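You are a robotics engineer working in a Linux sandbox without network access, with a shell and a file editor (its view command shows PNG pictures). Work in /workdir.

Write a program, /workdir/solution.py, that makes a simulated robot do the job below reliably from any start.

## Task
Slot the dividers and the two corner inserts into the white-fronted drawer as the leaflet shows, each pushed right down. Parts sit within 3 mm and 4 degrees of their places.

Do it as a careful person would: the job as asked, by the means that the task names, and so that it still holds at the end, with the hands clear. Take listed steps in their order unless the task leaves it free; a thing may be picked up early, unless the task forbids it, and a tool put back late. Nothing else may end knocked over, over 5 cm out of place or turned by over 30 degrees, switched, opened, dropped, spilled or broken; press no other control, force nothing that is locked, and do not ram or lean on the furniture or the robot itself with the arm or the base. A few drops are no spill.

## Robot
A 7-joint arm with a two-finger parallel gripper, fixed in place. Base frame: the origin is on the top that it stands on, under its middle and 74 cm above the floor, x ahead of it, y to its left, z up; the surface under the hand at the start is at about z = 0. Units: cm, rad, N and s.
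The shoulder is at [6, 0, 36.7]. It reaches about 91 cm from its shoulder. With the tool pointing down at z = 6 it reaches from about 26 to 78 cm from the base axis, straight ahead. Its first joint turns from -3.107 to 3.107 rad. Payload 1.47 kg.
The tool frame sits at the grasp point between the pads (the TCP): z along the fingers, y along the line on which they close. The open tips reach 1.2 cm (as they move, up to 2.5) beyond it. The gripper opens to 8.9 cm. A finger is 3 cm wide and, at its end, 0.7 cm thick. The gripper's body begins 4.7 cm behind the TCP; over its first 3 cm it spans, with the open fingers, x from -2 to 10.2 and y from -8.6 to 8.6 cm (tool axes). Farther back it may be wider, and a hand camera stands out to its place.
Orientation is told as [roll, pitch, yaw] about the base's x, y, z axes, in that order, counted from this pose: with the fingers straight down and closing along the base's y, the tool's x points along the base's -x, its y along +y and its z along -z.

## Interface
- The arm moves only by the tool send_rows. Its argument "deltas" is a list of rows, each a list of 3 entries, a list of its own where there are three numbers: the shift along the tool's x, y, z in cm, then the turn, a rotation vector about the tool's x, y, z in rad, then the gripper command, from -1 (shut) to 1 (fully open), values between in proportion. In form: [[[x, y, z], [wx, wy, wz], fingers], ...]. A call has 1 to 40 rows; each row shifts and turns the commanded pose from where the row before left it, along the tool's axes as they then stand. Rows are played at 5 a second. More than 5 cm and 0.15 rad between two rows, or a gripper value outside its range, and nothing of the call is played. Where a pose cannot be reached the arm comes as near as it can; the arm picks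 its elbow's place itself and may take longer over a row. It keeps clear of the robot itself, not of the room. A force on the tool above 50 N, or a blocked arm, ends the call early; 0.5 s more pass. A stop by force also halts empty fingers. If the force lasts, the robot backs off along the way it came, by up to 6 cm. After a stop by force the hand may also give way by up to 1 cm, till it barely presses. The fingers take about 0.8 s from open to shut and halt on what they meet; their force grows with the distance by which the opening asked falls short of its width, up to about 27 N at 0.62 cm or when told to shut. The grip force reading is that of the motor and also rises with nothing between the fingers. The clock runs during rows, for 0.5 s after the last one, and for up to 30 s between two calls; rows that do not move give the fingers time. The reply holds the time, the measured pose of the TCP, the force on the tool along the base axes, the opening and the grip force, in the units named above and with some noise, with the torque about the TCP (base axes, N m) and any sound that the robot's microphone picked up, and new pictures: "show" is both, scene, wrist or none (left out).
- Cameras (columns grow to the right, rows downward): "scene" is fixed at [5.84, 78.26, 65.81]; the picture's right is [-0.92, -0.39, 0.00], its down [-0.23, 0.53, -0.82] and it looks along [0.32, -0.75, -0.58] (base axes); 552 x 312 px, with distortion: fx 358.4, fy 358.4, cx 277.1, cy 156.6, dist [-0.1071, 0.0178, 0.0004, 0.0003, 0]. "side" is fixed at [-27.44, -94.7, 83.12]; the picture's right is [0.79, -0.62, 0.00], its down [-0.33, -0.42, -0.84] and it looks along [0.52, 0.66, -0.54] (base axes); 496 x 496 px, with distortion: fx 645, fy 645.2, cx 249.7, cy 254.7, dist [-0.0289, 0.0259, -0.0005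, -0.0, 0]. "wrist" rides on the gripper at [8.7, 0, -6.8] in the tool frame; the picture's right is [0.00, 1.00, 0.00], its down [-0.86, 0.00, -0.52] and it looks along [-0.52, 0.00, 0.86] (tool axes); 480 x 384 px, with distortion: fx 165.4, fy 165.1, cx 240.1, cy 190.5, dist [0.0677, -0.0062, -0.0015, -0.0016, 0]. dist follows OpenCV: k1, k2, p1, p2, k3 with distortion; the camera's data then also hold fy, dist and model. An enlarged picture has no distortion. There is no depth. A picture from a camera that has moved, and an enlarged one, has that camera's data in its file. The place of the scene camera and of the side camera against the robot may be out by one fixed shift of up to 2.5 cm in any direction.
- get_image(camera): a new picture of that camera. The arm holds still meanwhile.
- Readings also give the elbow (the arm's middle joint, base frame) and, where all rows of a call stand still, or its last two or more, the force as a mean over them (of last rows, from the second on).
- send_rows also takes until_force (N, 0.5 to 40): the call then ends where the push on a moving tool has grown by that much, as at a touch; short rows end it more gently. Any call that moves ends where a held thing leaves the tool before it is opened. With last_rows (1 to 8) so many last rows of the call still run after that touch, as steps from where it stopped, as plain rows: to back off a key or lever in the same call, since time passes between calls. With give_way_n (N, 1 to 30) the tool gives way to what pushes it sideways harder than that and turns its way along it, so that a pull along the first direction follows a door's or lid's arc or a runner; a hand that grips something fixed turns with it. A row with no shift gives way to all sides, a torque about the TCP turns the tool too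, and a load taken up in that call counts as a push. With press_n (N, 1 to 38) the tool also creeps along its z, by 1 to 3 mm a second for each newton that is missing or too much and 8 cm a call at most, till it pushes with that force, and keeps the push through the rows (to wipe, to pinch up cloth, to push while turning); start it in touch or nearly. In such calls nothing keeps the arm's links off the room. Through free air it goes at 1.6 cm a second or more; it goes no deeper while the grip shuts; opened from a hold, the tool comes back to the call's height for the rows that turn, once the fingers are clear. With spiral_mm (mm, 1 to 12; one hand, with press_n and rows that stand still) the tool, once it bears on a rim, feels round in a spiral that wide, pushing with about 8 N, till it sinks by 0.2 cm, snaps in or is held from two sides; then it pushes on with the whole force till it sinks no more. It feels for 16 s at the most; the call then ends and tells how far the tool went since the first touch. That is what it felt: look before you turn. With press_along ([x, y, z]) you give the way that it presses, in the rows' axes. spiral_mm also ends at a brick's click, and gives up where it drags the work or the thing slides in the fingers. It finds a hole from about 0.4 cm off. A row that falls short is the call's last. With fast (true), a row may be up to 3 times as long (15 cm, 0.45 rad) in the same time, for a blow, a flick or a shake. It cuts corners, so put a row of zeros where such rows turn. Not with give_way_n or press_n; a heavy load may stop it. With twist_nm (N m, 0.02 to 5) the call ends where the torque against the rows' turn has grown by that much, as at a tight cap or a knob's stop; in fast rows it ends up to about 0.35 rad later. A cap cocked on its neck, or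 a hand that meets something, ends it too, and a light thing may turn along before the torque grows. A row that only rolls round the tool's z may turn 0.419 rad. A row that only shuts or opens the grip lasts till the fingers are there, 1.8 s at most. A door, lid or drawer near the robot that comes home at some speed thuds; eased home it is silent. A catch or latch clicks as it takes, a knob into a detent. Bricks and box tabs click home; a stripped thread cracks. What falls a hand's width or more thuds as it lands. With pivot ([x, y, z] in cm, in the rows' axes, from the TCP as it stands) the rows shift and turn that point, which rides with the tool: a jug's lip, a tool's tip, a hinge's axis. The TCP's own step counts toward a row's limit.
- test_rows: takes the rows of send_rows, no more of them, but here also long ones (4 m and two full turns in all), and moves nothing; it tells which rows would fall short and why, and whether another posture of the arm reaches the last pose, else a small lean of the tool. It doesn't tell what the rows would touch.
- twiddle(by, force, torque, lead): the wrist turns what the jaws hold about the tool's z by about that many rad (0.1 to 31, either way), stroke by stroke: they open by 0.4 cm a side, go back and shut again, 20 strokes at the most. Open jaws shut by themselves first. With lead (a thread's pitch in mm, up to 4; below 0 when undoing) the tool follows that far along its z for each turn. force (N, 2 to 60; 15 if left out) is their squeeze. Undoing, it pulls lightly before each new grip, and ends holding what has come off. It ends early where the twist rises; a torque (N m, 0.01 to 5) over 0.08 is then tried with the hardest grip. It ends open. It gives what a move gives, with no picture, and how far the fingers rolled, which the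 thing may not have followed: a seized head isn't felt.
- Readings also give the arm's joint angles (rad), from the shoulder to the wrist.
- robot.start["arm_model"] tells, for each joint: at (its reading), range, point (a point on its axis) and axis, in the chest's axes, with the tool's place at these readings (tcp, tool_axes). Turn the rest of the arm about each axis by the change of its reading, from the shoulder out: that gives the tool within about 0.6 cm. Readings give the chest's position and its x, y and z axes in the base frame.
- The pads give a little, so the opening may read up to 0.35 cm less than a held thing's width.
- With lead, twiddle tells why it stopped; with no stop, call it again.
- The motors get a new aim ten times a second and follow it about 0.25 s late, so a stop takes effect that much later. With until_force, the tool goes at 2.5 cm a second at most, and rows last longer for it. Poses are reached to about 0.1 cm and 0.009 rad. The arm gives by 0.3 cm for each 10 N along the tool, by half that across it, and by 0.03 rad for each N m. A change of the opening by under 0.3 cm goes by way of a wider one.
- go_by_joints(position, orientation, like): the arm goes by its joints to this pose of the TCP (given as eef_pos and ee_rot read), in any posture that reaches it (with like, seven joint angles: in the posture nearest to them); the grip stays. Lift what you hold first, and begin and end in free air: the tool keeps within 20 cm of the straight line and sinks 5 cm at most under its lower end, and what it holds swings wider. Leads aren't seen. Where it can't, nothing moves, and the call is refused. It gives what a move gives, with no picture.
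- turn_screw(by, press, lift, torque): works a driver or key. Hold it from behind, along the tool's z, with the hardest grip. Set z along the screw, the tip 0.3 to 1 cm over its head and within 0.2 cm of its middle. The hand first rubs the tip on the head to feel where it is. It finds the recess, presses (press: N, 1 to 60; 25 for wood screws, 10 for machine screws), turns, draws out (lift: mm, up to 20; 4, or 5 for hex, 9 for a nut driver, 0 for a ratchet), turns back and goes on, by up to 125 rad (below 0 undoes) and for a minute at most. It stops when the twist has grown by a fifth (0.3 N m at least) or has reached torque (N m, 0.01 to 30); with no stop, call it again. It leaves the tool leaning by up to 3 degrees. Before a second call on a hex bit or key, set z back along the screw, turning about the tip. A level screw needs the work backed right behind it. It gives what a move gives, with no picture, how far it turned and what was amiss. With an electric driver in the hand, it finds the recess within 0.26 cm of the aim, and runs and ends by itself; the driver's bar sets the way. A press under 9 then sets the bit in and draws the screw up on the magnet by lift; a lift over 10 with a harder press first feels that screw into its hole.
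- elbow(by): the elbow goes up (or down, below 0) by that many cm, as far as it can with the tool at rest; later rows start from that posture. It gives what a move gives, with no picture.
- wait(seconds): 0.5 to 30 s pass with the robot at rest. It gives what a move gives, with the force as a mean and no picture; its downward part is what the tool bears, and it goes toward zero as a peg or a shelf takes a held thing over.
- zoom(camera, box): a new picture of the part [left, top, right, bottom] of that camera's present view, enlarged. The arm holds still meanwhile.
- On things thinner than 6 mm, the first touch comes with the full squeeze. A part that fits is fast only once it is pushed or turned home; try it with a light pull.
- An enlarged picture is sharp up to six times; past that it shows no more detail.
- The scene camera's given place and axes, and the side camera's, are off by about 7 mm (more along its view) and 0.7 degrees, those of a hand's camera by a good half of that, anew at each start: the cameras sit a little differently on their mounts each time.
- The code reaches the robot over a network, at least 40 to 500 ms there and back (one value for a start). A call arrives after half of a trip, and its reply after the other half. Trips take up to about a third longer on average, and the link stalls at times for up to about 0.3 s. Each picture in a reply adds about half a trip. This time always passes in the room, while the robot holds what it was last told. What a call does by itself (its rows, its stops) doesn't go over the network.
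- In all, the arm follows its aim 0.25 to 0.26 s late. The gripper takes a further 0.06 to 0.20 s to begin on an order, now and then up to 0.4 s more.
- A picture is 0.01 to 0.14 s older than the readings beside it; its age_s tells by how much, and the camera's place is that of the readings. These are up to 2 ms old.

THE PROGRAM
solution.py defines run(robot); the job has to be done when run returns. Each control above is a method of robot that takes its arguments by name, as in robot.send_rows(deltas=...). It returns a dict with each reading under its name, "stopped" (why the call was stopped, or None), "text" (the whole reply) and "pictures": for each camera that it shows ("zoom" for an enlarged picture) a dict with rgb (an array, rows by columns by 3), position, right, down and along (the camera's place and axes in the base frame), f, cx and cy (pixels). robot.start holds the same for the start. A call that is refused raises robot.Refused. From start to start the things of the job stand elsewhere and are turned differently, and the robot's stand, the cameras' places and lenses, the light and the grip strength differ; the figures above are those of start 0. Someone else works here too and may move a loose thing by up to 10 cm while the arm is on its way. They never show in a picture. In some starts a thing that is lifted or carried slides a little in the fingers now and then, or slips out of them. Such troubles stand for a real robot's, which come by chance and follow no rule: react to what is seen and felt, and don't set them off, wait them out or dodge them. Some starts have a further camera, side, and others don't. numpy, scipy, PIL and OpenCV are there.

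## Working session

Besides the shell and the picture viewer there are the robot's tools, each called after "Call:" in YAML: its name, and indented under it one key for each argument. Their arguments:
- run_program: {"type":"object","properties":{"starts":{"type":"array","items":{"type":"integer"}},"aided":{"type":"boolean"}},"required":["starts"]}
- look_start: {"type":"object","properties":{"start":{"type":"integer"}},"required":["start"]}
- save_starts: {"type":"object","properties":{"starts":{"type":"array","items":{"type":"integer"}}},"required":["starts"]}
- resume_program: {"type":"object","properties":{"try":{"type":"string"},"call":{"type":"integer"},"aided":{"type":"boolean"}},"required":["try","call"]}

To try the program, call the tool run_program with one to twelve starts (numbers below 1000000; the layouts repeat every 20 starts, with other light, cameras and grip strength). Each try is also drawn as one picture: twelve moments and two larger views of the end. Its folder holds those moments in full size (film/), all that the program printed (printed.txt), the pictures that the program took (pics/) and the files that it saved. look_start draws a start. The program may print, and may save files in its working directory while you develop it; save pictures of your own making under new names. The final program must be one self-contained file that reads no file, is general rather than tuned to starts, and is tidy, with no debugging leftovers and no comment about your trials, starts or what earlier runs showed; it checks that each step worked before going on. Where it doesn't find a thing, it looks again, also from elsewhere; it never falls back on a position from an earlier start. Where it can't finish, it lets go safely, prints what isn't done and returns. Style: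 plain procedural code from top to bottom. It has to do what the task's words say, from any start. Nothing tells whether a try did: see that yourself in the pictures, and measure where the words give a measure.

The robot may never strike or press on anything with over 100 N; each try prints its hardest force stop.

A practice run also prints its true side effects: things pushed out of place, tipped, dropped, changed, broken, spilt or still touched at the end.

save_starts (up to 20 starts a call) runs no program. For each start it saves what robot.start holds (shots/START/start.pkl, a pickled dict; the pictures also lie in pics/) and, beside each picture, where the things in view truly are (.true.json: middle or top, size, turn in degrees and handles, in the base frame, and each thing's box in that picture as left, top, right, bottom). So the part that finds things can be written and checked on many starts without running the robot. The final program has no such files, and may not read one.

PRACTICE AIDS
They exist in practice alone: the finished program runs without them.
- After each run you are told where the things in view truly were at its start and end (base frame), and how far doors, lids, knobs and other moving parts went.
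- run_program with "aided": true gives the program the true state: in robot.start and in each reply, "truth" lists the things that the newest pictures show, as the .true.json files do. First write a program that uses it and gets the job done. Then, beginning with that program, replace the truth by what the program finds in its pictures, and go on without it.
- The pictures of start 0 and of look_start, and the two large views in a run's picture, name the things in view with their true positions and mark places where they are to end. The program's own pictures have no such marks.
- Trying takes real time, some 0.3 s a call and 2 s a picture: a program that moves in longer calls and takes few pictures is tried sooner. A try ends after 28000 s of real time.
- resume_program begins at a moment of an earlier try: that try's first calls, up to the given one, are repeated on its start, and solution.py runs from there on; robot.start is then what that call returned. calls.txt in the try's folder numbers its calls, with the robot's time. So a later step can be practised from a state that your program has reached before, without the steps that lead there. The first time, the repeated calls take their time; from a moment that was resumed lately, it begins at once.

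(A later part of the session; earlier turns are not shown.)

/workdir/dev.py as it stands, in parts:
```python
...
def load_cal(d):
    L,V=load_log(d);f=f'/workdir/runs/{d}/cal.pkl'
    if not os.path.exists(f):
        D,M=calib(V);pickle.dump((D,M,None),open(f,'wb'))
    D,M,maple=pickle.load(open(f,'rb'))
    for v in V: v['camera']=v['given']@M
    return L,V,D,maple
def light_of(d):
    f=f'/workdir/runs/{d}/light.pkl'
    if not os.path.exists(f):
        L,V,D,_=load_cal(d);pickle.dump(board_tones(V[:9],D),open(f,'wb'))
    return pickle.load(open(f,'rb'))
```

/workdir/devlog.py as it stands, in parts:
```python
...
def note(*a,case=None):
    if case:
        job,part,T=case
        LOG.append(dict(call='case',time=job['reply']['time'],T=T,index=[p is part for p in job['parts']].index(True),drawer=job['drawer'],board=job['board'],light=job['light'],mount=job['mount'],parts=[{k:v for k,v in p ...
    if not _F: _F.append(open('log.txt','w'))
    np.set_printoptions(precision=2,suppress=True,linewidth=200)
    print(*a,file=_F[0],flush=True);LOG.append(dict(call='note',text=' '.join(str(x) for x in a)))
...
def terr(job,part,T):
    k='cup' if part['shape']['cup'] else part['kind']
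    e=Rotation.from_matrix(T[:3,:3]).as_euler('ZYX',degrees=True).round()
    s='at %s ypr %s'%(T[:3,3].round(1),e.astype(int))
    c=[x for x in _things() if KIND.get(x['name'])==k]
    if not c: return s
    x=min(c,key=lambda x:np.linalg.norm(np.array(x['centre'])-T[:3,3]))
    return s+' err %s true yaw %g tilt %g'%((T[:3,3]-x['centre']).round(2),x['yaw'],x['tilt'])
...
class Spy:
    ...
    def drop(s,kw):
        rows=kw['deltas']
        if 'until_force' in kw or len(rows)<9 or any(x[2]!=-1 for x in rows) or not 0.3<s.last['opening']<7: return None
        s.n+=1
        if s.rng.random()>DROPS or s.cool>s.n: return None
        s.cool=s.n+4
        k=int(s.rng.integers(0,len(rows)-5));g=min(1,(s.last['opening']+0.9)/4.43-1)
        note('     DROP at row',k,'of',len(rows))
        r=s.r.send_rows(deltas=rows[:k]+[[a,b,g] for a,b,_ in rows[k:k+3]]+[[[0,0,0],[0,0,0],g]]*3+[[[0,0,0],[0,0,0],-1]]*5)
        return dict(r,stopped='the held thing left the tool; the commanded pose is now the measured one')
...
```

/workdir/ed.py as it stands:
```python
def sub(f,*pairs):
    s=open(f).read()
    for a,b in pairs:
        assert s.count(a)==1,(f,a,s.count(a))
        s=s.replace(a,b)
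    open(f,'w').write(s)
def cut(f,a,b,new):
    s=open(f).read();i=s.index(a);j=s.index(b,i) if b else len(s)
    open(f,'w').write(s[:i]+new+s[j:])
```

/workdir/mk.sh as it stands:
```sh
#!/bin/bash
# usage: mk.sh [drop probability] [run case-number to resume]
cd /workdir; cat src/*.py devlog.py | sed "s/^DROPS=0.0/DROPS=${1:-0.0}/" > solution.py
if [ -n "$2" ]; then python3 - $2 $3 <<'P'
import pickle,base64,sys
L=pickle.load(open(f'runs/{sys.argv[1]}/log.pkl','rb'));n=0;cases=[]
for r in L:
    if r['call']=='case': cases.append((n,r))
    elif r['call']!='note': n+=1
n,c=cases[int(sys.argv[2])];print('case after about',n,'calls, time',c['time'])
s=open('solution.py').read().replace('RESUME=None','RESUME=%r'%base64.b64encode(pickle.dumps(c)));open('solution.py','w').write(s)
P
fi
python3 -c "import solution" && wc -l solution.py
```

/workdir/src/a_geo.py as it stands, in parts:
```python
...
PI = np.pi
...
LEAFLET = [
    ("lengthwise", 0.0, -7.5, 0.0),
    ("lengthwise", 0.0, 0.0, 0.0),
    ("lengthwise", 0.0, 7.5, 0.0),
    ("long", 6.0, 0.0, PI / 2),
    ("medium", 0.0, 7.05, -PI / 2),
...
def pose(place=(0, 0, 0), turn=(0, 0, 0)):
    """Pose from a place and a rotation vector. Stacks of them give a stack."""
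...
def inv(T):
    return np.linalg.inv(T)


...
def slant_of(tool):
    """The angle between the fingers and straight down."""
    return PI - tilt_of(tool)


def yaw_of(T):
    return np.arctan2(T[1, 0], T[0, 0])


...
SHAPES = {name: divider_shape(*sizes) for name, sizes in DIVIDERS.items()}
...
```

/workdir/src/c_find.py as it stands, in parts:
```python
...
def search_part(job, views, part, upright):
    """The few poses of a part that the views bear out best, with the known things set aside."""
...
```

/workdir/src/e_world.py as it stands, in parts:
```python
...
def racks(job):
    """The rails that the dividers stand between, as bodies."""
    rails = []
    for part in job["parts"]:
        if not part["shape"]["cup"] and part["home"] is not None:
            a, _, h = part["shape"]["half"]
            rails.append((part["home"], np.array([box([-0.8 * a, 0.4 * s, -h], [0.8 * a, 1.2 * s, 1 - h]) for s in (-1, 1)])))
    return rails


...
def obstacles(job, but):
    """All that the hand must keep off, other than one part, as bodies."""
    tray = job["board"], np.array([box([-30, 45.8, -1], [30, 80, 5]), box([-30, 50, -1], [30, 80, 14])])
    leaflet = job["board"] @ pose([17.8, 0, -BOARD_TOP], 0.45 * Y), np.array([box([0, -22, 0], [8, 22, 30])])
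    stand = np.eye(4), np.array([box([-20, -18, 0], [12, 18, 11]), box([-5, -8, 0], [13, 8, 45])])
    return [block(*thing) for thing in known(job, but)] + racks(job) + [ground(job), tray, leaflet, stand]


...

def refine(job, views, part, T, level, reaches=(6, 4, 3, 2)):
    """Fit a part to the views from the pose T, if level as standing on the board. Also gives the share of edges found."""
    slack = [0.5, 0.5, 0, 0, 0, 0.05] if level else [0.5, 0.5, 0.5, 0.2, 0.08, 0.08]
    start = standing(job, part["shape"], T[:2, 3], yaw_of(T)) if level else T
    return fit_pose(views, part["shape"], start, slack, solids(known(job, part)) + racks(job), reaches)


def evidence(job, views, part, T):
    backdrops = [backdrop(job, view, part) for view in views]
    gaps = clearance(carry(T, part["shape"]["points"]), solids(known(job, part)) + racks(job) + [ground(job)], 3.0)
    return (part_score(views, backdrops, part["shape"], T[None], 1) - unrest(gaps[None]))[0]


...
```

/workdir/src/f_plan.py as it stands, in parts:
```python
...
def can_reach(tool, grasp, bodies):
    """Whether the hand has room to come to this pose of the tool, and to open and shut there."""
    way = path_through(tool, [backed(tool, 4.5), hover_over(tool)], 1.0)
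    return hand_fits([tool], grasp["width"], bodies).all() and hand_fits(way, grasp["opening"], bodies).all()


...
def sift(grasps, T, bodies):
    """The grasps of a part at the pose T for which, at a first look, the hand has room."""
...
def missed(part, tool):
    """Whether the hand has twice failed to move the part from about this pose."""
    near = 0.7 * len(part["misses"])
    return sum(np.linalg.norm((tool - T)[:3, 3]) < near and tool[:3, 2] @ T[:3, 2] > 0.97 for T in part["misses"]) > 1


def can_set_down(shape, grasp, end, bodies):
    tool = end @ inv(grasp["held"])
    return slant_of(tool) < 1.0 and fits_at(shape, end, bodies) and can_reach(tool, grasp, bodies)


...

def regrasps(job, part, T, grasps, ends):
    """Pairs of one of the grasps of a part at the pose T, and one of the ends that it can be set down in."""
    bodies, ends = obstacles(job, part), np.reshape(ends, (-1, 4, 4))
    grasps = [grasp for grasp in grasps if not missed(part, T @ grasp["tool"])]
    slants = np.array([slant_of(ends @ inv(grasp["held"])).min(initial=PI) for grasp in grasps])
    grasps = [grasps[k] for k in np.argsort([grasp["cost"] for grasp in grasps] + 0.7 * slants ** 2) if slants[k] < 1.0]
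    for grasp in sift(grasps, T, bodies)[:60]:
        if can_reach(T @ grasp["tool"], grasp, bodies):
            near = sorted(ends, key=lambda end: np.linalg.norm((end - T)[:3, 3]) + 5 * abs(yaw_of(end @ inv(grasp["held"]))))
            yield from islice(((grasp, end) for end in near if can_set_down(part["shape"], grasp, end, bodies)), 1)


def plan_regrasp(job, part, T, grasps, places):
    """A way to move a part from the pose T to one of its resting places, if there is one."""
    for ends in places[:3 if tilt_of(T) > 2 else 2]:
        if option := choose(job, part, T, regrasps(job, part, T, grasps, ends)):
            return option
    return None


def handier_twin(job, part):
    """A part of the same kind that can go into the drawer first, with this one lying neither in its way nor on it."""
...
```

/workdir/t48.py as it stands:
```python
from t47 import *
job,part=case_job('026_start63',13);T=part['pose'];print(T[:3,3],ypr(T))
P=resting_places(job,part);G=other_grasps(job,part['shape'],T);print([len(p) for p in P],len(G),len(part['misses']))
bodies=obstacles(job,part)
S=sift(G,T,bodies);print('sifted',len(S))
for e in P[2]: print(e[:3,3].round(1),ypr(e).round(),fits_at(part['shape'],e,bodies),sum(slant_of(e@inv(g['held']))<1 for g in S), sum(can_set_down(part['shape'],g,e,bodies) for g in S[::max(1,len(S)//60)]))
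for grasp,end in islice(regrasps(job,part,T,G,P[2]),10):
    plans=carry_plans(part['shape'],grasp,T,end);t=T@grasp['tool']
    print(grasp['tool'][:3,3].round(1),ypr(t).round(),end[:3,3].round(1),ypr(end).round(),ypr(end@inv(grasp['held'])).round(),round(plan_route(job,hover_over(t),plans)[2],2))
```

```bash
cd /workdir && python3 - <<'P'
from ed import *
cut('src/f_plan.py','def regrasps(','def plan_regrasp(','''def regrasps(job, part, T, grasps, ends):
    """Pairs of one of the grasps of a part at the pose T, and one of the ends that it can be set down in.

    The first pair has the nearest end. Later ones spread over the others, which the arm may reach more easily.
    """
    bodies, ends = obstacles(job, part), np.reshape(ends, (-1, 4, 4))
    grasps = [grasp for grasp in grasps if not missed(part, T @ grasp["tool"])]
    slants = np.array([slant_of(ends @ inv(grasp["held"])).min(initial=PI) for grasp in grasps])
    grasps = [grasps[k] for k in np.argsort([grasp["cost"] for grasp in grasps] + 0.7 * slants ** 2) if slants[k] < 1.0]
    uses = np.zeros(len(ends))
    for grasp in sift(grasps, T, bodies)[:60]:
        if can_reach(T @ grasp["tool"], grasp, bodies):
            costs = [np.linalg.norm((end - T)[:3, 3]) + 5 * abs(yaw_of(end @ inv(grasp["held"]))) for end in ends]
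            for k in np.argsort(costs + 30 * uses):
                if can_set_down(part["shape"], grasp, ends[k], bodies):
                    uses[k] += 1
                    yield grasp, ends[k]
                    break


''')
cut('src/e_world.py','''    for part in job["parts"]:
        T, share = refine(job, views, part, search_part(''','def refine(','''    cross = [part for part in job["parts"] if part["shape"]["colour"] == "walnut"]
    find_standing(job, views, [part for part in job["parts"] if part["shape"]["colour"] != "walnut"])
    finds = [find_standing(job, views, parts) for parts in (cross, cross[::-1])]
    note("finds", [round(total, 2) for total, _ in finds])
    for part, T in max(finds, key=lambda find: find[0])[1]:
        part.update(pose=T, home=T, settled=T is not None)


def find_standing(job, views, parts):
    """Find standing parts one after the other. Gives how well they fit together, and each of them with its pose.

    The order can matter, as two dividers in a line look much like a longer one.
    """
    def judge(part, T):
        T, share = refine(job, views, part, T, True)
        return T, share, evidence(job, views, part, T)

    for part in parts:
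        part.update(pose=None, home=None, settled=False)
    for part in parts:
        T, share, score = max((judge(part, T) for T in search_part(job, views, part, True)[:3]), key=lambda fit: sum(fit[1:]))
        note("found", part["kind"], round(score, 2), round(share, 2), terr(job, part, T))
        if score > 0.3 and share > 0.45:
            part.update(pose=T, home=T, settled=True)
    total = sum(sum(judge(part, part["pose"])[1:]) for part in parts if part["settled"])
    return total, [(part, part["pose"]) for part in parts]


''')
sub('devlog.py',("k=int(s.rng.integers(0,len(rows)-5))","k=int(s.rng.integers(0,min(len(rows)-5,29)))"))
P
cat > t49.py <<'P'
# survey assignment for walnut parts: t49.py RUN_startN...
from dev import *
import dev
dev.note=lambda *a,**k:None
for d in sys.argv[1:]:
    L,V,D,_=load_cal(d);del L
    parts=[dict(kind=k,shape=SHAPES[k],pose=None,home=None,seat=None) for k,*_ in LEAFLET]
    job=dict(parts=parts,drawer=D,board=D,rng=np.random.default_rng(0),light=light_of(d))
    t0=time.time();cross=parts[3:8]
    for o in (cross,cross[::-1]):
        tot,f=find_standing(job,V,o);print(d,round(tot,2),[(p['kind'][0],None if T is None else (T[:2,3]-[0,D[1,3]]).round(1).tolist()) for p,T in f],round(time.time()-t0),flush=True)
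P
./mk.sh; (OMP_NUM_THREADS=1 timeout 560 python3 t49.py 026_start66 023_start34 023_start40 2>&1 | grep -v Warn > /tmp/o49) & OMP_NUM_THREADS=1 timeout 500 python3 t47.py 026_start63 13 2>&1 | grep -v Warn; wait; cat /tmp/o49
for s in 60 61 62 63 64 65 67; do echo == $s; ./s2.sh 026_start$s 200 | grep -E "LOST|search|SHOVE|TWIN|BLOCK|EMPTY|REGRASP|NO PLAN|WON|VERD|! send" | sed 's/ err.*\] ty.*//; s/search [0-9] [-0-9.]* [0-9.]* at//; s/REGRASP/R/; s/SHOVE \(....\).*/\1/' | uniq | awk '/LOST/ {print ""} {printf "%s|", $0}' | sed 's/  */ /g; s/\[ /[/g' | cut -c1-520; echo; done
```

```text
1809 solution.py
== short [ 44.2 -46.3   3.8] [-180.   -1.  179.] places [16, 2, 10] 13.6
  twin False
  shove {'tool': (array([ 51.1, -46.3,   4.2]), array([  90.,    0., -169.])), 'shift': array([-2.7  , -0.003,  0.   ]), 'drag': False}
  time 70.0
026_start66 7.81 [('l', [33.5, -22.8]), ('m', [26.7, -33.2]), ('m', [26.7, -28.0]), ('s', [44.0, -28.0]), ('s', [44.0, -33.2])] 31
026_start66 6.81 [('s', [30.4, -33.2]), ('s', [44.0, -33.2]), ('m', [26.7, -28.0]), ('m', [40.5, -22.8]), ('l', [33.5, -22.8])] 60
023_start34 7.05 [('l', [33.5, -22.8]), ('m', [26.7, -33.2]), ('m', [26.7, -28.0]), ('s', [44.0, -28.0]), ('s', [44.0, -33.2])] 28
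023_start34 7.05 [('s', [44.0, -28.0]), ('s', [44.0, -33.2]), ('m', [26.7, -33.2]), ('m', [26.7, -28.0]), ('l', [33.5, -22.8])] 53
023_start40 7.54 [('l', [33.5, -22.8]), ('m', [26.7, -33.2]), ('m', [26.7, -28.0]), ('s', [44.0, -28.0]), ('s', [44.0, -33.2])] 29
023_start40 6.59 [('s', [30.4, -33.2]), ('s', [44.0, -28.0]), ('m', [26.7, -28.0]), ('m', [40.5, -22.8]), ('l', [33.5, -22.8])] 54
== 60
 [26.8 -25.5 4.7] [-2 2 -9]| [26.7 -26. 3.7] [0 0 0]|
 LOST 0.0 [26.65, -24.12, 15.56] 553.7| [26.6 -26. 4.7] [73 0 0]| ! send_rows 654.2 [28.26, -7.78, 11.13] F [-0.3, -0.7, -0.1] op 0.61 ["row 1 (row 1: the arm would meet the robot's body; short by 0.3 cm and 0.0 rad)"] []| ! send_rows 663.9 [28.34, -7.5, 11.0] F [0.0, 0.4, -0.2] op 0.03 ["row 1 (row 1: the arm would meet the robot's body; short by 0.7 cm and 0.0 rad)"] []| ! send_rows 665.0 [28.34, -7.51, 11.0] F [0.7, -1.2, 0.3] op 0.03 ["row 1 (row 1: the arm would meet the robot's body; short by 0.4 cm and 0.0 r
 LOST 0.0 [44.21, 24.47, 16.67] 989.2| [45.3 31.1 4.6] [90 0 16]| [45.3 31. 4.6] [90 1 16]|VERDICT ok 1187.3|

== 61

 LOST 0.0 [34.06, -10.72, 15.59] 124.9| [33.8 -1.5 4.2] [0 0 -2]| [33.7 -0.8 3.8] [180 0 -13]| TWIN|
 LOST 0.01 [33.54, 10.13, 15.65] 359.1| [33.5 10. 3.7] [0 0 0]| [33.7 -0.7 3.7] [-180 0 -13]| TWIN| [33.7 -1. 3.7] [-180 0 -7]| drag| [33.7 2.4 2. ] [0 0 -74]| drag| [33.7 2.4 1.6] [0 0 -81]| drag| [38.2 2. 1.9] [180 0 75]| drag| [39.9 1.8 1.9] [0 0 -76]| R| [37.7 -2.3 8.3] [180 0 -90]| R|
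 LOST 0.0 [39.57, -0.8, 22.99] 1189.4| [36.1 8. 5.2] [92 18 -90]| [36.1 8. 5.1] [92 18 -87]| R| [37.7 -2.3 8.3] [180 0 89]| R| [33.6 4.9 3.6] [0 0 0]| WON'T GO| ! send_rows 1922.7 [45.28, -53.76, 20.51] F [0.2, 0.4, 0.3] op 8.86 ['row 26 (row 26: the arm is stretched; short by 0.4 cm and 0.087 rad)'] []| [44. -51.2 3.7] [0 0 0]|VERDICT [('teal', (array([-7.86, -31.19, -0.79]), 0)), ('white', (array([3.41, 28.21, -0.79]), 0))] 2025.2|

== 62

 LOST 0.0 [33.71, 27.17, 15.57] 192.5| [33.5 29.9 3.7] [0 0 0]|
 LOST 0.01 [28.56, -26.67, 15.61] 451.7| [27.2 -26.1 4.8] [-4 0 0]|
 LOST 0.0 [41.68, -34.73, 16.73] 770.2| [46.7 -40.3 3.5] [-89 -2 -89]| [46.7 -40.3 3.6] [-89 -4 -90]| R| [42.1 -37.1 4.3] [59 88 -32]| R| [42.3 -37.2 4.1] [-180 0 0]|
 LOST 0.03 [38.63, 42.13, 16.79] 1197.7| [38.4 42.1 4.1] [180 1 0]|VERDICT ok 1387.5|

== 63

 LOST 0.0 [33.87, -6.73, 15.61] 113.6| [33.7 0.5 8.5] [-1 12 2]| [33.7 0.5 8.5] [0 12 2]|
 LOST 0.0 [35.46, -34.57, 15.57] 414.9| [34.1 -36.1 2.3] [180 0 -90]| [34.1 -36.1 2.3] [0 0 91]| drag| [36. -36.1 2.3] [0 0 89]| drag| [36.1 -34.3 2.2] [177 1 -74]| drag| [36. -35.9 2.3] [-1 0 90]| drag| [36. -35.4 2.3] [-180 0 -91]| R| [37.5 -28.7 8.3] [180 0 90]| R| [33.4 -35.8 3.7] [-180 0 0]| [26.7 -41.5 3.7] [0 0 14]|
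 LOST 0.0 [28.2, -18.02, 15.67] 1213.7| [28.5 -27.9 10.1] [91 15 4]| [28.6 -27.9 10.1] [91 15 4]| WON'T GO| [44.2 -46.3 3.8] [-180 -1 179]| push| [49.4 -46.3 3.8] [179 0 -180]| push| [47.4 -46.3 3.8] [179 0 -180]| push| [49.5 -46.2 3.8] [180 0 -180]| push| [46.4 -46.3 3.8] [-180 0 179]| push| [49.6 -46.3 3.8] [-180 0 180]| NO PLAN| [49.6 -46.3 3.8] [-180 0 180]| push| [47.3 -46.3 3.8] [179 0 -180]| push| [49.4 -46.3 3.8] [179 0 -180]| push| [46.2 -46.3 3.8] [-180 0 179]| push| [49.2 -46.3 3.7] [-180 0 180]| NO PLAN

== 64

 LOST 0.01 [33.66, 27.39, 15.67] 220.4| [33.7 30.5 3.7] [-180 0 8]| [33.7 30.5 3.7] [0 0 -7]|
 LOST 0.0 [43.64, -36.35, 15.57] 603.2| [44. -35.6 3.7] [0 0 -14]|
 LOST 0.01 [42.03, 16.27, 16.63] 764.1| [40.2 23.7 5.1] [90 1 -1]| [40.2 23.7 5.1] [90 -1 -1]|VERDICT ok 953.1|

== 65

 LOST 0.0 [33.53, 4.79, 15.63] 118.4| [33.7 4.7 3.7] [180 0 0]|
 LOST 0.01 [34.22, -38.6, 15.56] 361.0| [30.6 -40. 7.8] [59 -4 -88]| R| [33.1 -40.8 3.7] [0 0 0]|
 LOST 0.0 [26.77, -49.27, 15.57] 633.6| [30. -51.8 2.3] [75 0 92]| [30. -51.7 2.2] [75 0 91]| drag| [29.9 -50.8 2.3] [75 0 90]| R| [37.5 -2.2 8.3] [-180 0 91]| R| [33.6 4.8 3.7] [-180 0 0]|
 LOST 0.0 [32.56, 6.39, 15.56] 1161.9| [33.1 5.2 4.8] [133 0 0]|
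 LOST 0.0 [40.73, 21.33, 16.61] 1457.3| [40.5 21.3 4. ] [-110 -1 1]|VERDICT ok 1598.1|

== 67

 LOST 0.04 [33.96, -4.56, 15.55] 126.0| [33.7 1.3 8.5] [180 -12 -2]| [33.7 1.3 8.5] [0 12 2]|
 LOST 0.0 [37.61, -14.33, 15.63] 447.8| [38.6 -22.4 8.2] [93 3 91]| R| [37.4 -23.8 8.3] [180 0 89]| R| [33.5 -30.8 3.8] [-180 0 0]|
 LOST 0.0 [28.56, -40.87, 15.66] 897.6| [26.5 -41.2 3.8] [0 1 0]| EMPTY 0.0| [46.3 -46.4 4. ] [-179 0 -1]| [46.3 -46.4 4.1] [-179 0 0]|
 LOST 0.02 [45.25, 31.09, 16.65] 1344.8| [45.2 30.8 4. ] [114 1 1]|VERDICT ok 1490.8|
```

```bash
cd /workdir && python3 - <<'P'
from ed import *
cut('src/e_world.py','''    cross = [part for part in job["parts"] if part["shape"]["colour"] == "walnut"]''','def refine(','''    for colour, breadth in (("orange", 1), ("walnut", 2), ("teal", 1), ("white", 1)):
        parts = [part for part in job["parts"] if part["shape"]["colour"] == colour]
        for part, T in zip(parts, find_standing(job, views, parts, breadth)[1]):
            part.update(pose=T, home=T, settled=T is not None)
            note("found", part["kind"], T is not None and terr(job, part, T))


def standing_fits(job, views, part):
    """The different places at which the views show a part standing, as (how well, pose), the best first."""
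    fits = []
    for start in search_part(job, views, part, True):
        if all(np.linalg.norm((start - T)[:3, 3]) > 1.5 for _, T in fits):
            T, share = refine(job, views, part, start, True)
            score = evidence(job, views, part, T)
            if score > 0.3 and share > 0.45:
                fits.append((score + share, T))
    return sorted(fits, key=lambda fit: -fit[0])


def find_standing(job, views, parts, breadth):
    """Find standing parts, each with those before it set aside. Gives how well they fit in all, and their poses.

    So many places are tried for the first, as two dividers in a line look much like a longer one.
    """
    if not parts:
        return 0, []
    outcomes = []
    for value, T in standing_fits(job, views, parts[0])[:breadth] or [(0, None)]:
        parts[0].update(pose=T, home=T)
        total, poses = find_standing(job, views, parts[1:], 1)
        outcomes.append((value + total, [T] + poses))
        note("  outcome", parts[0]["kind"], round(value, 2), round(value + total, 2), T is not None and T[:2, 3])
    parts[0].update(pose=None, home=None)
    return max(outcomes, key=lambda outcome: outcome[0])


''')
P
cat > t49.py <<'P'
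from dev import *
for d in sys.argv[1:]:
    L,V,D,_=load_cal(d);del L
    parts=[dict(kind=k,shape=SHAPES[k],pose=None,home=None,seat=None) for k,*_ in LEAFLET]
    job=dict(parts=parts,drawer=D,board=D,rng=np.random.default_rng(0),light=light_of(d))
    t0=time.time();tot,f=find_standing(job,V,parts[3:8],2);print(d,round(tot,2),[None if T is None else (T[:2,3]-[0,D[1,3]]).round(1).tolist() for T in f],round(time.time()-t0),flush=True)
P
./mk.sh; (OMP_NUM_THREADS=1 timeout 560 python3 t49.py 026_start66 023_start40 023_start34 2>&1 | grep -v "Warn\|medium\|short" > /tmp/o49) & OMP_NUM_THREADS=1 timeout 500 python3 t48.py 2>&1 | grep -v Warn | tail -10; wait; cat /tmp/o49; grep -B7 -A9 "654.2" runs/026_start60/log.txt | cut -c1-150;  grep -B9 -A2 "WON'T" runs/026_start61/log.txt | cut -c1-150
```

```text
1817 solution.py
[-0.3  0.  -2.9] [-180.   -1.  180.] [ 33.5 -41.    3.9] [   0.    0. -129.] [   0.    0. -129.] 6.06
[-0.7  0.  -2.3] [   0.    0. -179.] [ 33.5 -38.    3.9] [   0.    0. -129.] [-180.   -0.  129.] 6.7
[-0.6  0.  -2.5] [-180.   -1.  179.] [ 33.5 -41.    3.9] [   0.    0. -129.] [   0.    0. -129.] 4.29
[-0.9 -0.  -2.4] [-180.   -1.  179.] [ 33.5 -38.    3.9] [   0.    0. -129.] [   0.    0. -129.] 5.39
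[-0.5  0.  -2.4] [   0.    0. -180.] [ 33.5 -41.    3.9] [   0.    0. -129.] [-180.   -0.  129.] 7.13
[-0.8  0.  -2.5] [   0.    0. -179.] [ 33.5 -38.    3.9] [   0.    0. -129.] [-180.   -0.  129.] 6.53
[-1.5 -0.  -2.3] [-180.   -0.  179.] [ 33.5 -41.    3.9] [   0.    0. -129.] [   0.    0. -129.] 5.95
[-1.6  0.  -2.6] [   0.    0. -179.] [ 33.5 -38.    3.9] [   0.    0. -129.] [-180.   -0.  129.] 7.63
[-1.7 -0.  -3. ] [-180.   -1.  179.] [ 33.5 -41.    3.9] [   0.    0. -129.] [   0.    0. -129.] 6.02
[-1.3  0.  -2.5] [-180.   -1.  180.] [ 33.5 -38.    3.9] [   0.    0. -129.] [   0.    0. -129.] 6.45
  outcome long 1.26 7.49 [ 33.467 -30.794]
  outcome long 1.16 6.15 [ 33.207 -41.203]
026_start66 7.49 [[33.5, -22.8], [26.7, -33.2], [26.7, -28.0], [44.0, -28.0], [44.0, -33.2]] 37
  outcome long 1.35 7.16 [ 33.451 -20.768]
  outcome long 1.21 7.03 [ 33.735 -20.763]
023_start40 7.16 [[33.5, -22.8], [26.7, -33.2], [26.7, -28.0], [44.0, -28.0], [44.0, -33.2]] 27
  outcome long 1.19 6.78 [ 33.466 -30.78 ]
  outcome long 0.95 5.57 [ 33.21  -41.203]
023_start34 6.78 [[33.5, -22.8], [26.7, -33.2], [26.7, -28.0], [44.0, -28.0], [44.0, -33.2]] 30
medium 553.7
  search 0 0.73 0.72 at [ 26.6 -26.    4.7] ypr [73  0  0] err [-0.    0.   -0.04] true yaw 73 tilt 0 595.2
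  hover 0.2 627.3 slant 0.0 grasp [-2.8   0.    2.05] 0.6 1.7999999999999998 to [28.38 -4.99  4.48]
     ! elbow 643.5 [28.44, -7.77, 15.77] F [0.4, -0.3, -1.3] op 0.61  ['row 1'] []
  drawer [ 0.02 -0.07] -0.19 0.79
  in hand at [28.4 -5.  13.7] ypr [90  0  0] err [ 0.04 -0.03 -0.03] true yaw 90 tilt 0
  sink 5 0.16 [-0.02, -0.01, 0.01]
     ! send_rows 654.2 [28.26, -7.78, 11.13] F [-0.3, -0.7, -0.1] op 0.61  ["row 1 (row 1: the arm would meet the robot's body; short by 0.3 cm and 0.
  sink 8 0.09 [-0.06, -0.04, -0.04]
     ! send_rows 663.9 [28.34, -7.5, 11.0] F [0.0, 0.4, -0.2] op 0.03  ["row 1 (row 1: the arm would meet the robot's body; short by 0.7 cm and 0.0 ra
     ! send_rows 665.0 [28.34, -7.51, 11.0] F [0.7, -1.2, 0.3] op 0.03  ["row 1 (row 1: the arm would meet the robot's body; short by 0.4 cm and 0.0 r
     ! send_rows 666.0 [28.34, -7.51, 11.0] F [0.2, 0.0, -0.4] op 0.03  ["row 1 (row 1: the arm would meet the robot's body; short by 0.4 cm and 0.0 r
     ! send_rows 667.0 [28.34, -7.51, 11.0] F [0.0, 0.0, -0.2] op 0.03  ["row 1 (row 1: the arm would meet the robot's body; short by 0.4 cm and 0.0 r
     ! send_rows 668.1 [28.34, -7.51, 11.0] F [0.5, 0.0, -1.3] op 0.03  ["row 1 (row 1: the arm would meet the robot's body; short by 2.3 cm and 0.0 r
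  pressed 1.35 668.1
medium 668.1
     ! send_rows 669.2 [28.36, -7.4, 11.3] F [-1.1, 0.6, -0.3] op 0.03  ["row 1 (row 1: the arm would meet the robot's body; short by 3.0 cm and 0.0 r
  in hand at [ 34.4 -28.8  13.5] ypr [90  0  0] err [-0.07 -0.15  2.22] true yaw 90 tilt 1
  sink 2.5 0.04 [-0.01, 0.0, 0.0]
  sink 8 2.37 [-0.04, 0.0, -0.03]
  sink 2.5 0.29 [-0.07, 0.04, -0.01]
  sink 8 2.37 [-0.15, 0.05, -0.05]
  sink 5 0.16 [0.03, -0.02, 0.02]
  sink 8 2.34 [-0.01, 0.01, 0.01]
  sink 5 0.57 [0.0, -0.01, -0.01]
  sink 5 0.87 [0.12, 0.06, -0.03]
  WON'T GO
  set down 2.24 0.58
short 1896.9
```

```bash
cd /workdir && ls && wc -l src/*.py && cat mk.sh && cat devlog.py
```

```text
V3.pkl
aided1.py
aided2.py
aided3.py
cal.pkl
cases.py
cases017.pkl
cases017_true.pkl
cases018.pkl
cases018_true.pkl
cases022.pkl
col.pkl
col2.pkl
col3.pkl
common.py
cs
d011.pkl
dev.py
devlog.py
drv1.py
drv2.py
ed.py
fitlib.py
ik.py
ik2.py
ik3.py
kin.py
mk.sh
mkcases.py
mont.py
o1.txt
o2.txt
old
pics
q1.py
q2.py
runs
s1.sh
s2.sh
sc.pkl
selfc.pkl
shots
solution.py
src
start0
t1.py
t10.py
t11.py
t12.py
t13.py
t14.py
t15.py
t16.py
t17.py
t18.py
t19.py
t2.py
t20.py
t21.py
t22.py
t23.py
t24.py
t25.py
t26.py
t27.py
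t28.py
t29.py
t3.py
t30.py
t31.py
t32.py
t33.py
t34.py
t35.py
t36.py
t37.py
t38.py
t39.py
t4.py
t40.py
t41.py
t42.py
t43.py
t44.py
t45.py
t46.py
t47.py
t48.py
t49.py
t5.py
t6.py
t7.py
t8.py
t9.py
tl.py
tones.pkl
tones017.pkl
tones022.pkl
tones022_0.pkl
tones022_1.pkl
v
x3.npy
  304 src/a_geo.py
  127 src/b_see.py
  193 src/c_find.py
  258 src/d_arm.py
  250 src/e_world.py
  282 src/f_plan.py
  317 src/g_job.py
 1731 total
#!/bin/bash
# usage: mk.sh [drop probability] [run case-number to resume]
cd /workdir; cat src/*.py devlog.py | sed "s/^DROPS=0.0/DROPS=${1:-0.0}/" > solution.py
if [ -n "$2" ]; then python3 - $2 $3 <<'P'
import pickle,base64,sys
L=pickle.load(open(f'runs/{sys.argv[1]}/log.pkl','rb'));n=0;cases=[]
for r in L:
    if r['call']=='case': cases.append((n,r))
    elif r['call']!='note': n+=1
n,c=cases[int(sys.argv[2])];print('case after about',n,'calls, time',c['time'])
s=open('solution.py').read().replace('RESUME=None','RESUME=%r'%base64.b64encode(pickle.dumps(c)));open('solution.py','w').write(s)
P
fi
python3 -c "import solution" && wc -l solution.py


# ---- development only
import pickle as _pk, traceback as _tb
LOG=[];_F=[];_S=[]
DROPS=0.0
KIND={'lengthwise divider':'lengthwise','long cross divider':'long','medium cross divider':'medium','short cross divider':'short','corner insert':'cup'}
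def note(*a,case=None):
    if case:
        job,part,T=case
        LOG.append(dict(call='case',time=job['reply']['time'],T=T,index=[p is part for p in job['parts']].index(True),drawer=job['drawer'],board=job['board'],light=job['light'],mount=job['mount'],parts=[{k:v for k,v in p.items() if k!='shape'} for p in job['parts']]))
    if not _F: _F.append(open('log.txt','w'))
    np.set_printoptions(precision=2,suppress=True,linewidth=200)
    print(*a,file=_F[0],flush=True);LOG.append(dict(call='note',text=' '.join(str(x) for x in a)))
def _things():
    t=_S[0].truth or [];return t['things'] if isinstance(t,dict) else t
def terr(job,part,T):
    k='cup' if part['shape']['cup'] else part['kind']
    e=Rotation.from_matrix(T[:3,:3]).as_euler('ZYX',degrees=True).round()
    s='at %s ypr %s'%(T[:3,3].round(1),e.astype(int))
    c=[x for x in _things() if KIND.get(x['name'])==k]
    if not c: return s
    x=min(c,key=lambda x:np.linalg.norm(np.array(x['centre'])-T[:3,3]))
    return s+' err %s true yaw %g tilt %g'%((T[:3,3]-x['centre']).round(2),x['yaw'],x['tilt'])
_locate=locate
def locate(job,part):
    part['n']=part.get('n',0)+1
    if part['n']>17: raise Stuck('dev limit')
    return _locate(job,part)
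def verdict(job):
    bad=[]
    if 'drawer' in job:
        for y in (0,): look(job,job['drawer']@hand_pose([0,y,26],0,0.4))
    th=_things()
    if not th or 'drawer' not in job: return
    for kind,x,y,yaw in LEAFLET:
        k='cup' if kind in('teal','white') else kind
        T=job['drawer']@pose([x,y,FLOOR+SHAPES[kind]['half'][2]],yaw*Z)
        c=[t for t in th if KIND.get(t['name'])==k]
        t=min(c,key=lambda t:np.linalg.norm(np.array(t['centre'])-T[:3,3])) if c else None
        if t is None or np.linalg.norm(np.array(t['centre'])-T[:3,3])>0.3 or t['tilt']>3: bad.append((kind,None if t is None else ((np.array(t['centre'])-T[:3,3]).round(2),t['tilt'])))
    note('VERDICT',bad or 'ok',job['reply']['time'])
class Spy:
    def __init__(s,robot):
        s.r=robot;s.start=robot.start;s.Refused=robot.Refused;s.last=robot.start;s.truth=robot.start.get('truth');_S.append(s);s.n=0;s.cool=0
        s.rng=np.random.default_rng(int(np.asarray(list(robot.start['pictures'].values())[0]['rgb']).sum()))
    def __getattr__(s,name):
        def call(**kw):
            r=None
            if name=='send_rows' and DROPS: r=s.drop(kw)
            if r is None: r=getattr(s.r,name)(**kw)
            if 'eef_pos' in r: s.last=r
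            if r.get('truth'): s.truth=r['truth']
            q={k:v for k,v in r.items() if k not in('pictures','text','truth')};q['call']=name;q['args']={k:v for k,v in kw.items() if k!='deltas'}
            if r.get('pictures'):
                q={**{k:v for k,v in s.last.items() if k not in('pictures','text','truth')},**q};q['truth']=r.get('truth')
                q['pictures']={k:dict(p,rgb=cv2.imencode('.png',p['rgb'])[1]) for k,p in r['pictures'].items()}
            LOG.append(q)
            short=[r[k] for k in r if k.startswith('out of reach')];heard=[l for l in r['text'].split('\n') if 'heard' in l]
            if 'eef_pos' in r and (short or heard or (r['stopped'] and "row's line" not in r['stopped'])):
                note('     !',name,r['time'],r['eef_pos'],'F',r['force'],'op',r['opening'],(r['stopped'] or '')[:70],short,heard)
            return r
        return call
    def drop(s,kw):
        rows=kw['deltas']
        if 'until_force' in kw or len(rows)<9 or any(x[2]!=-1 for x in rows) or not 0.3<s.last['opening']<7: return None
        s.n+=1
        if s.rng.random()>DROPS or s.cool>s.n: return None
        s.cool=s.n+4
        k=int(s.rng.integers(0,min(len(rows)-5,29)));g=min(1,(s.last['opening']+0.9)/4.43-1)
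        note('     DROP at row',k,'of',len(rows))
        r=s.r.send_rows(deltas=rows[:k]+[[a,b,g] for a,b,_ in rows[k:k+3]]+[[[0,0,0],[0,0,0],g]]*3+[[[0,0,0],[0,0,0],-1]]*5)
        return dict(r,stopped='the held thing left the tool; the commanded pose is now the measured one')
RESUME=None
if RESUME:
    import base64
    def survey(job):
        c=_pk.loads(base64.b64decode(RESUME));job.update({k:c[k] for k in('drawer','board','light','mount')})
        for p,q in zip(job['parts'],c['parts']): p.update(q);p.setdefault('seat',None)
        part=job['parts'][c['index']];part.update(pose=c['T'],settled=False);job['grip']=-1 if job['reply']['opening']<1 else 1
        fit_part(job,part);raise Stuck('resumed part done')
_run=run
def run(robot):
    try: _run(Spy(robot))
    except Exception: note(_tb.format_exc());print('CRASH')
    finally: _pk.dump(LOG,open('log.pkl','wb'))
```

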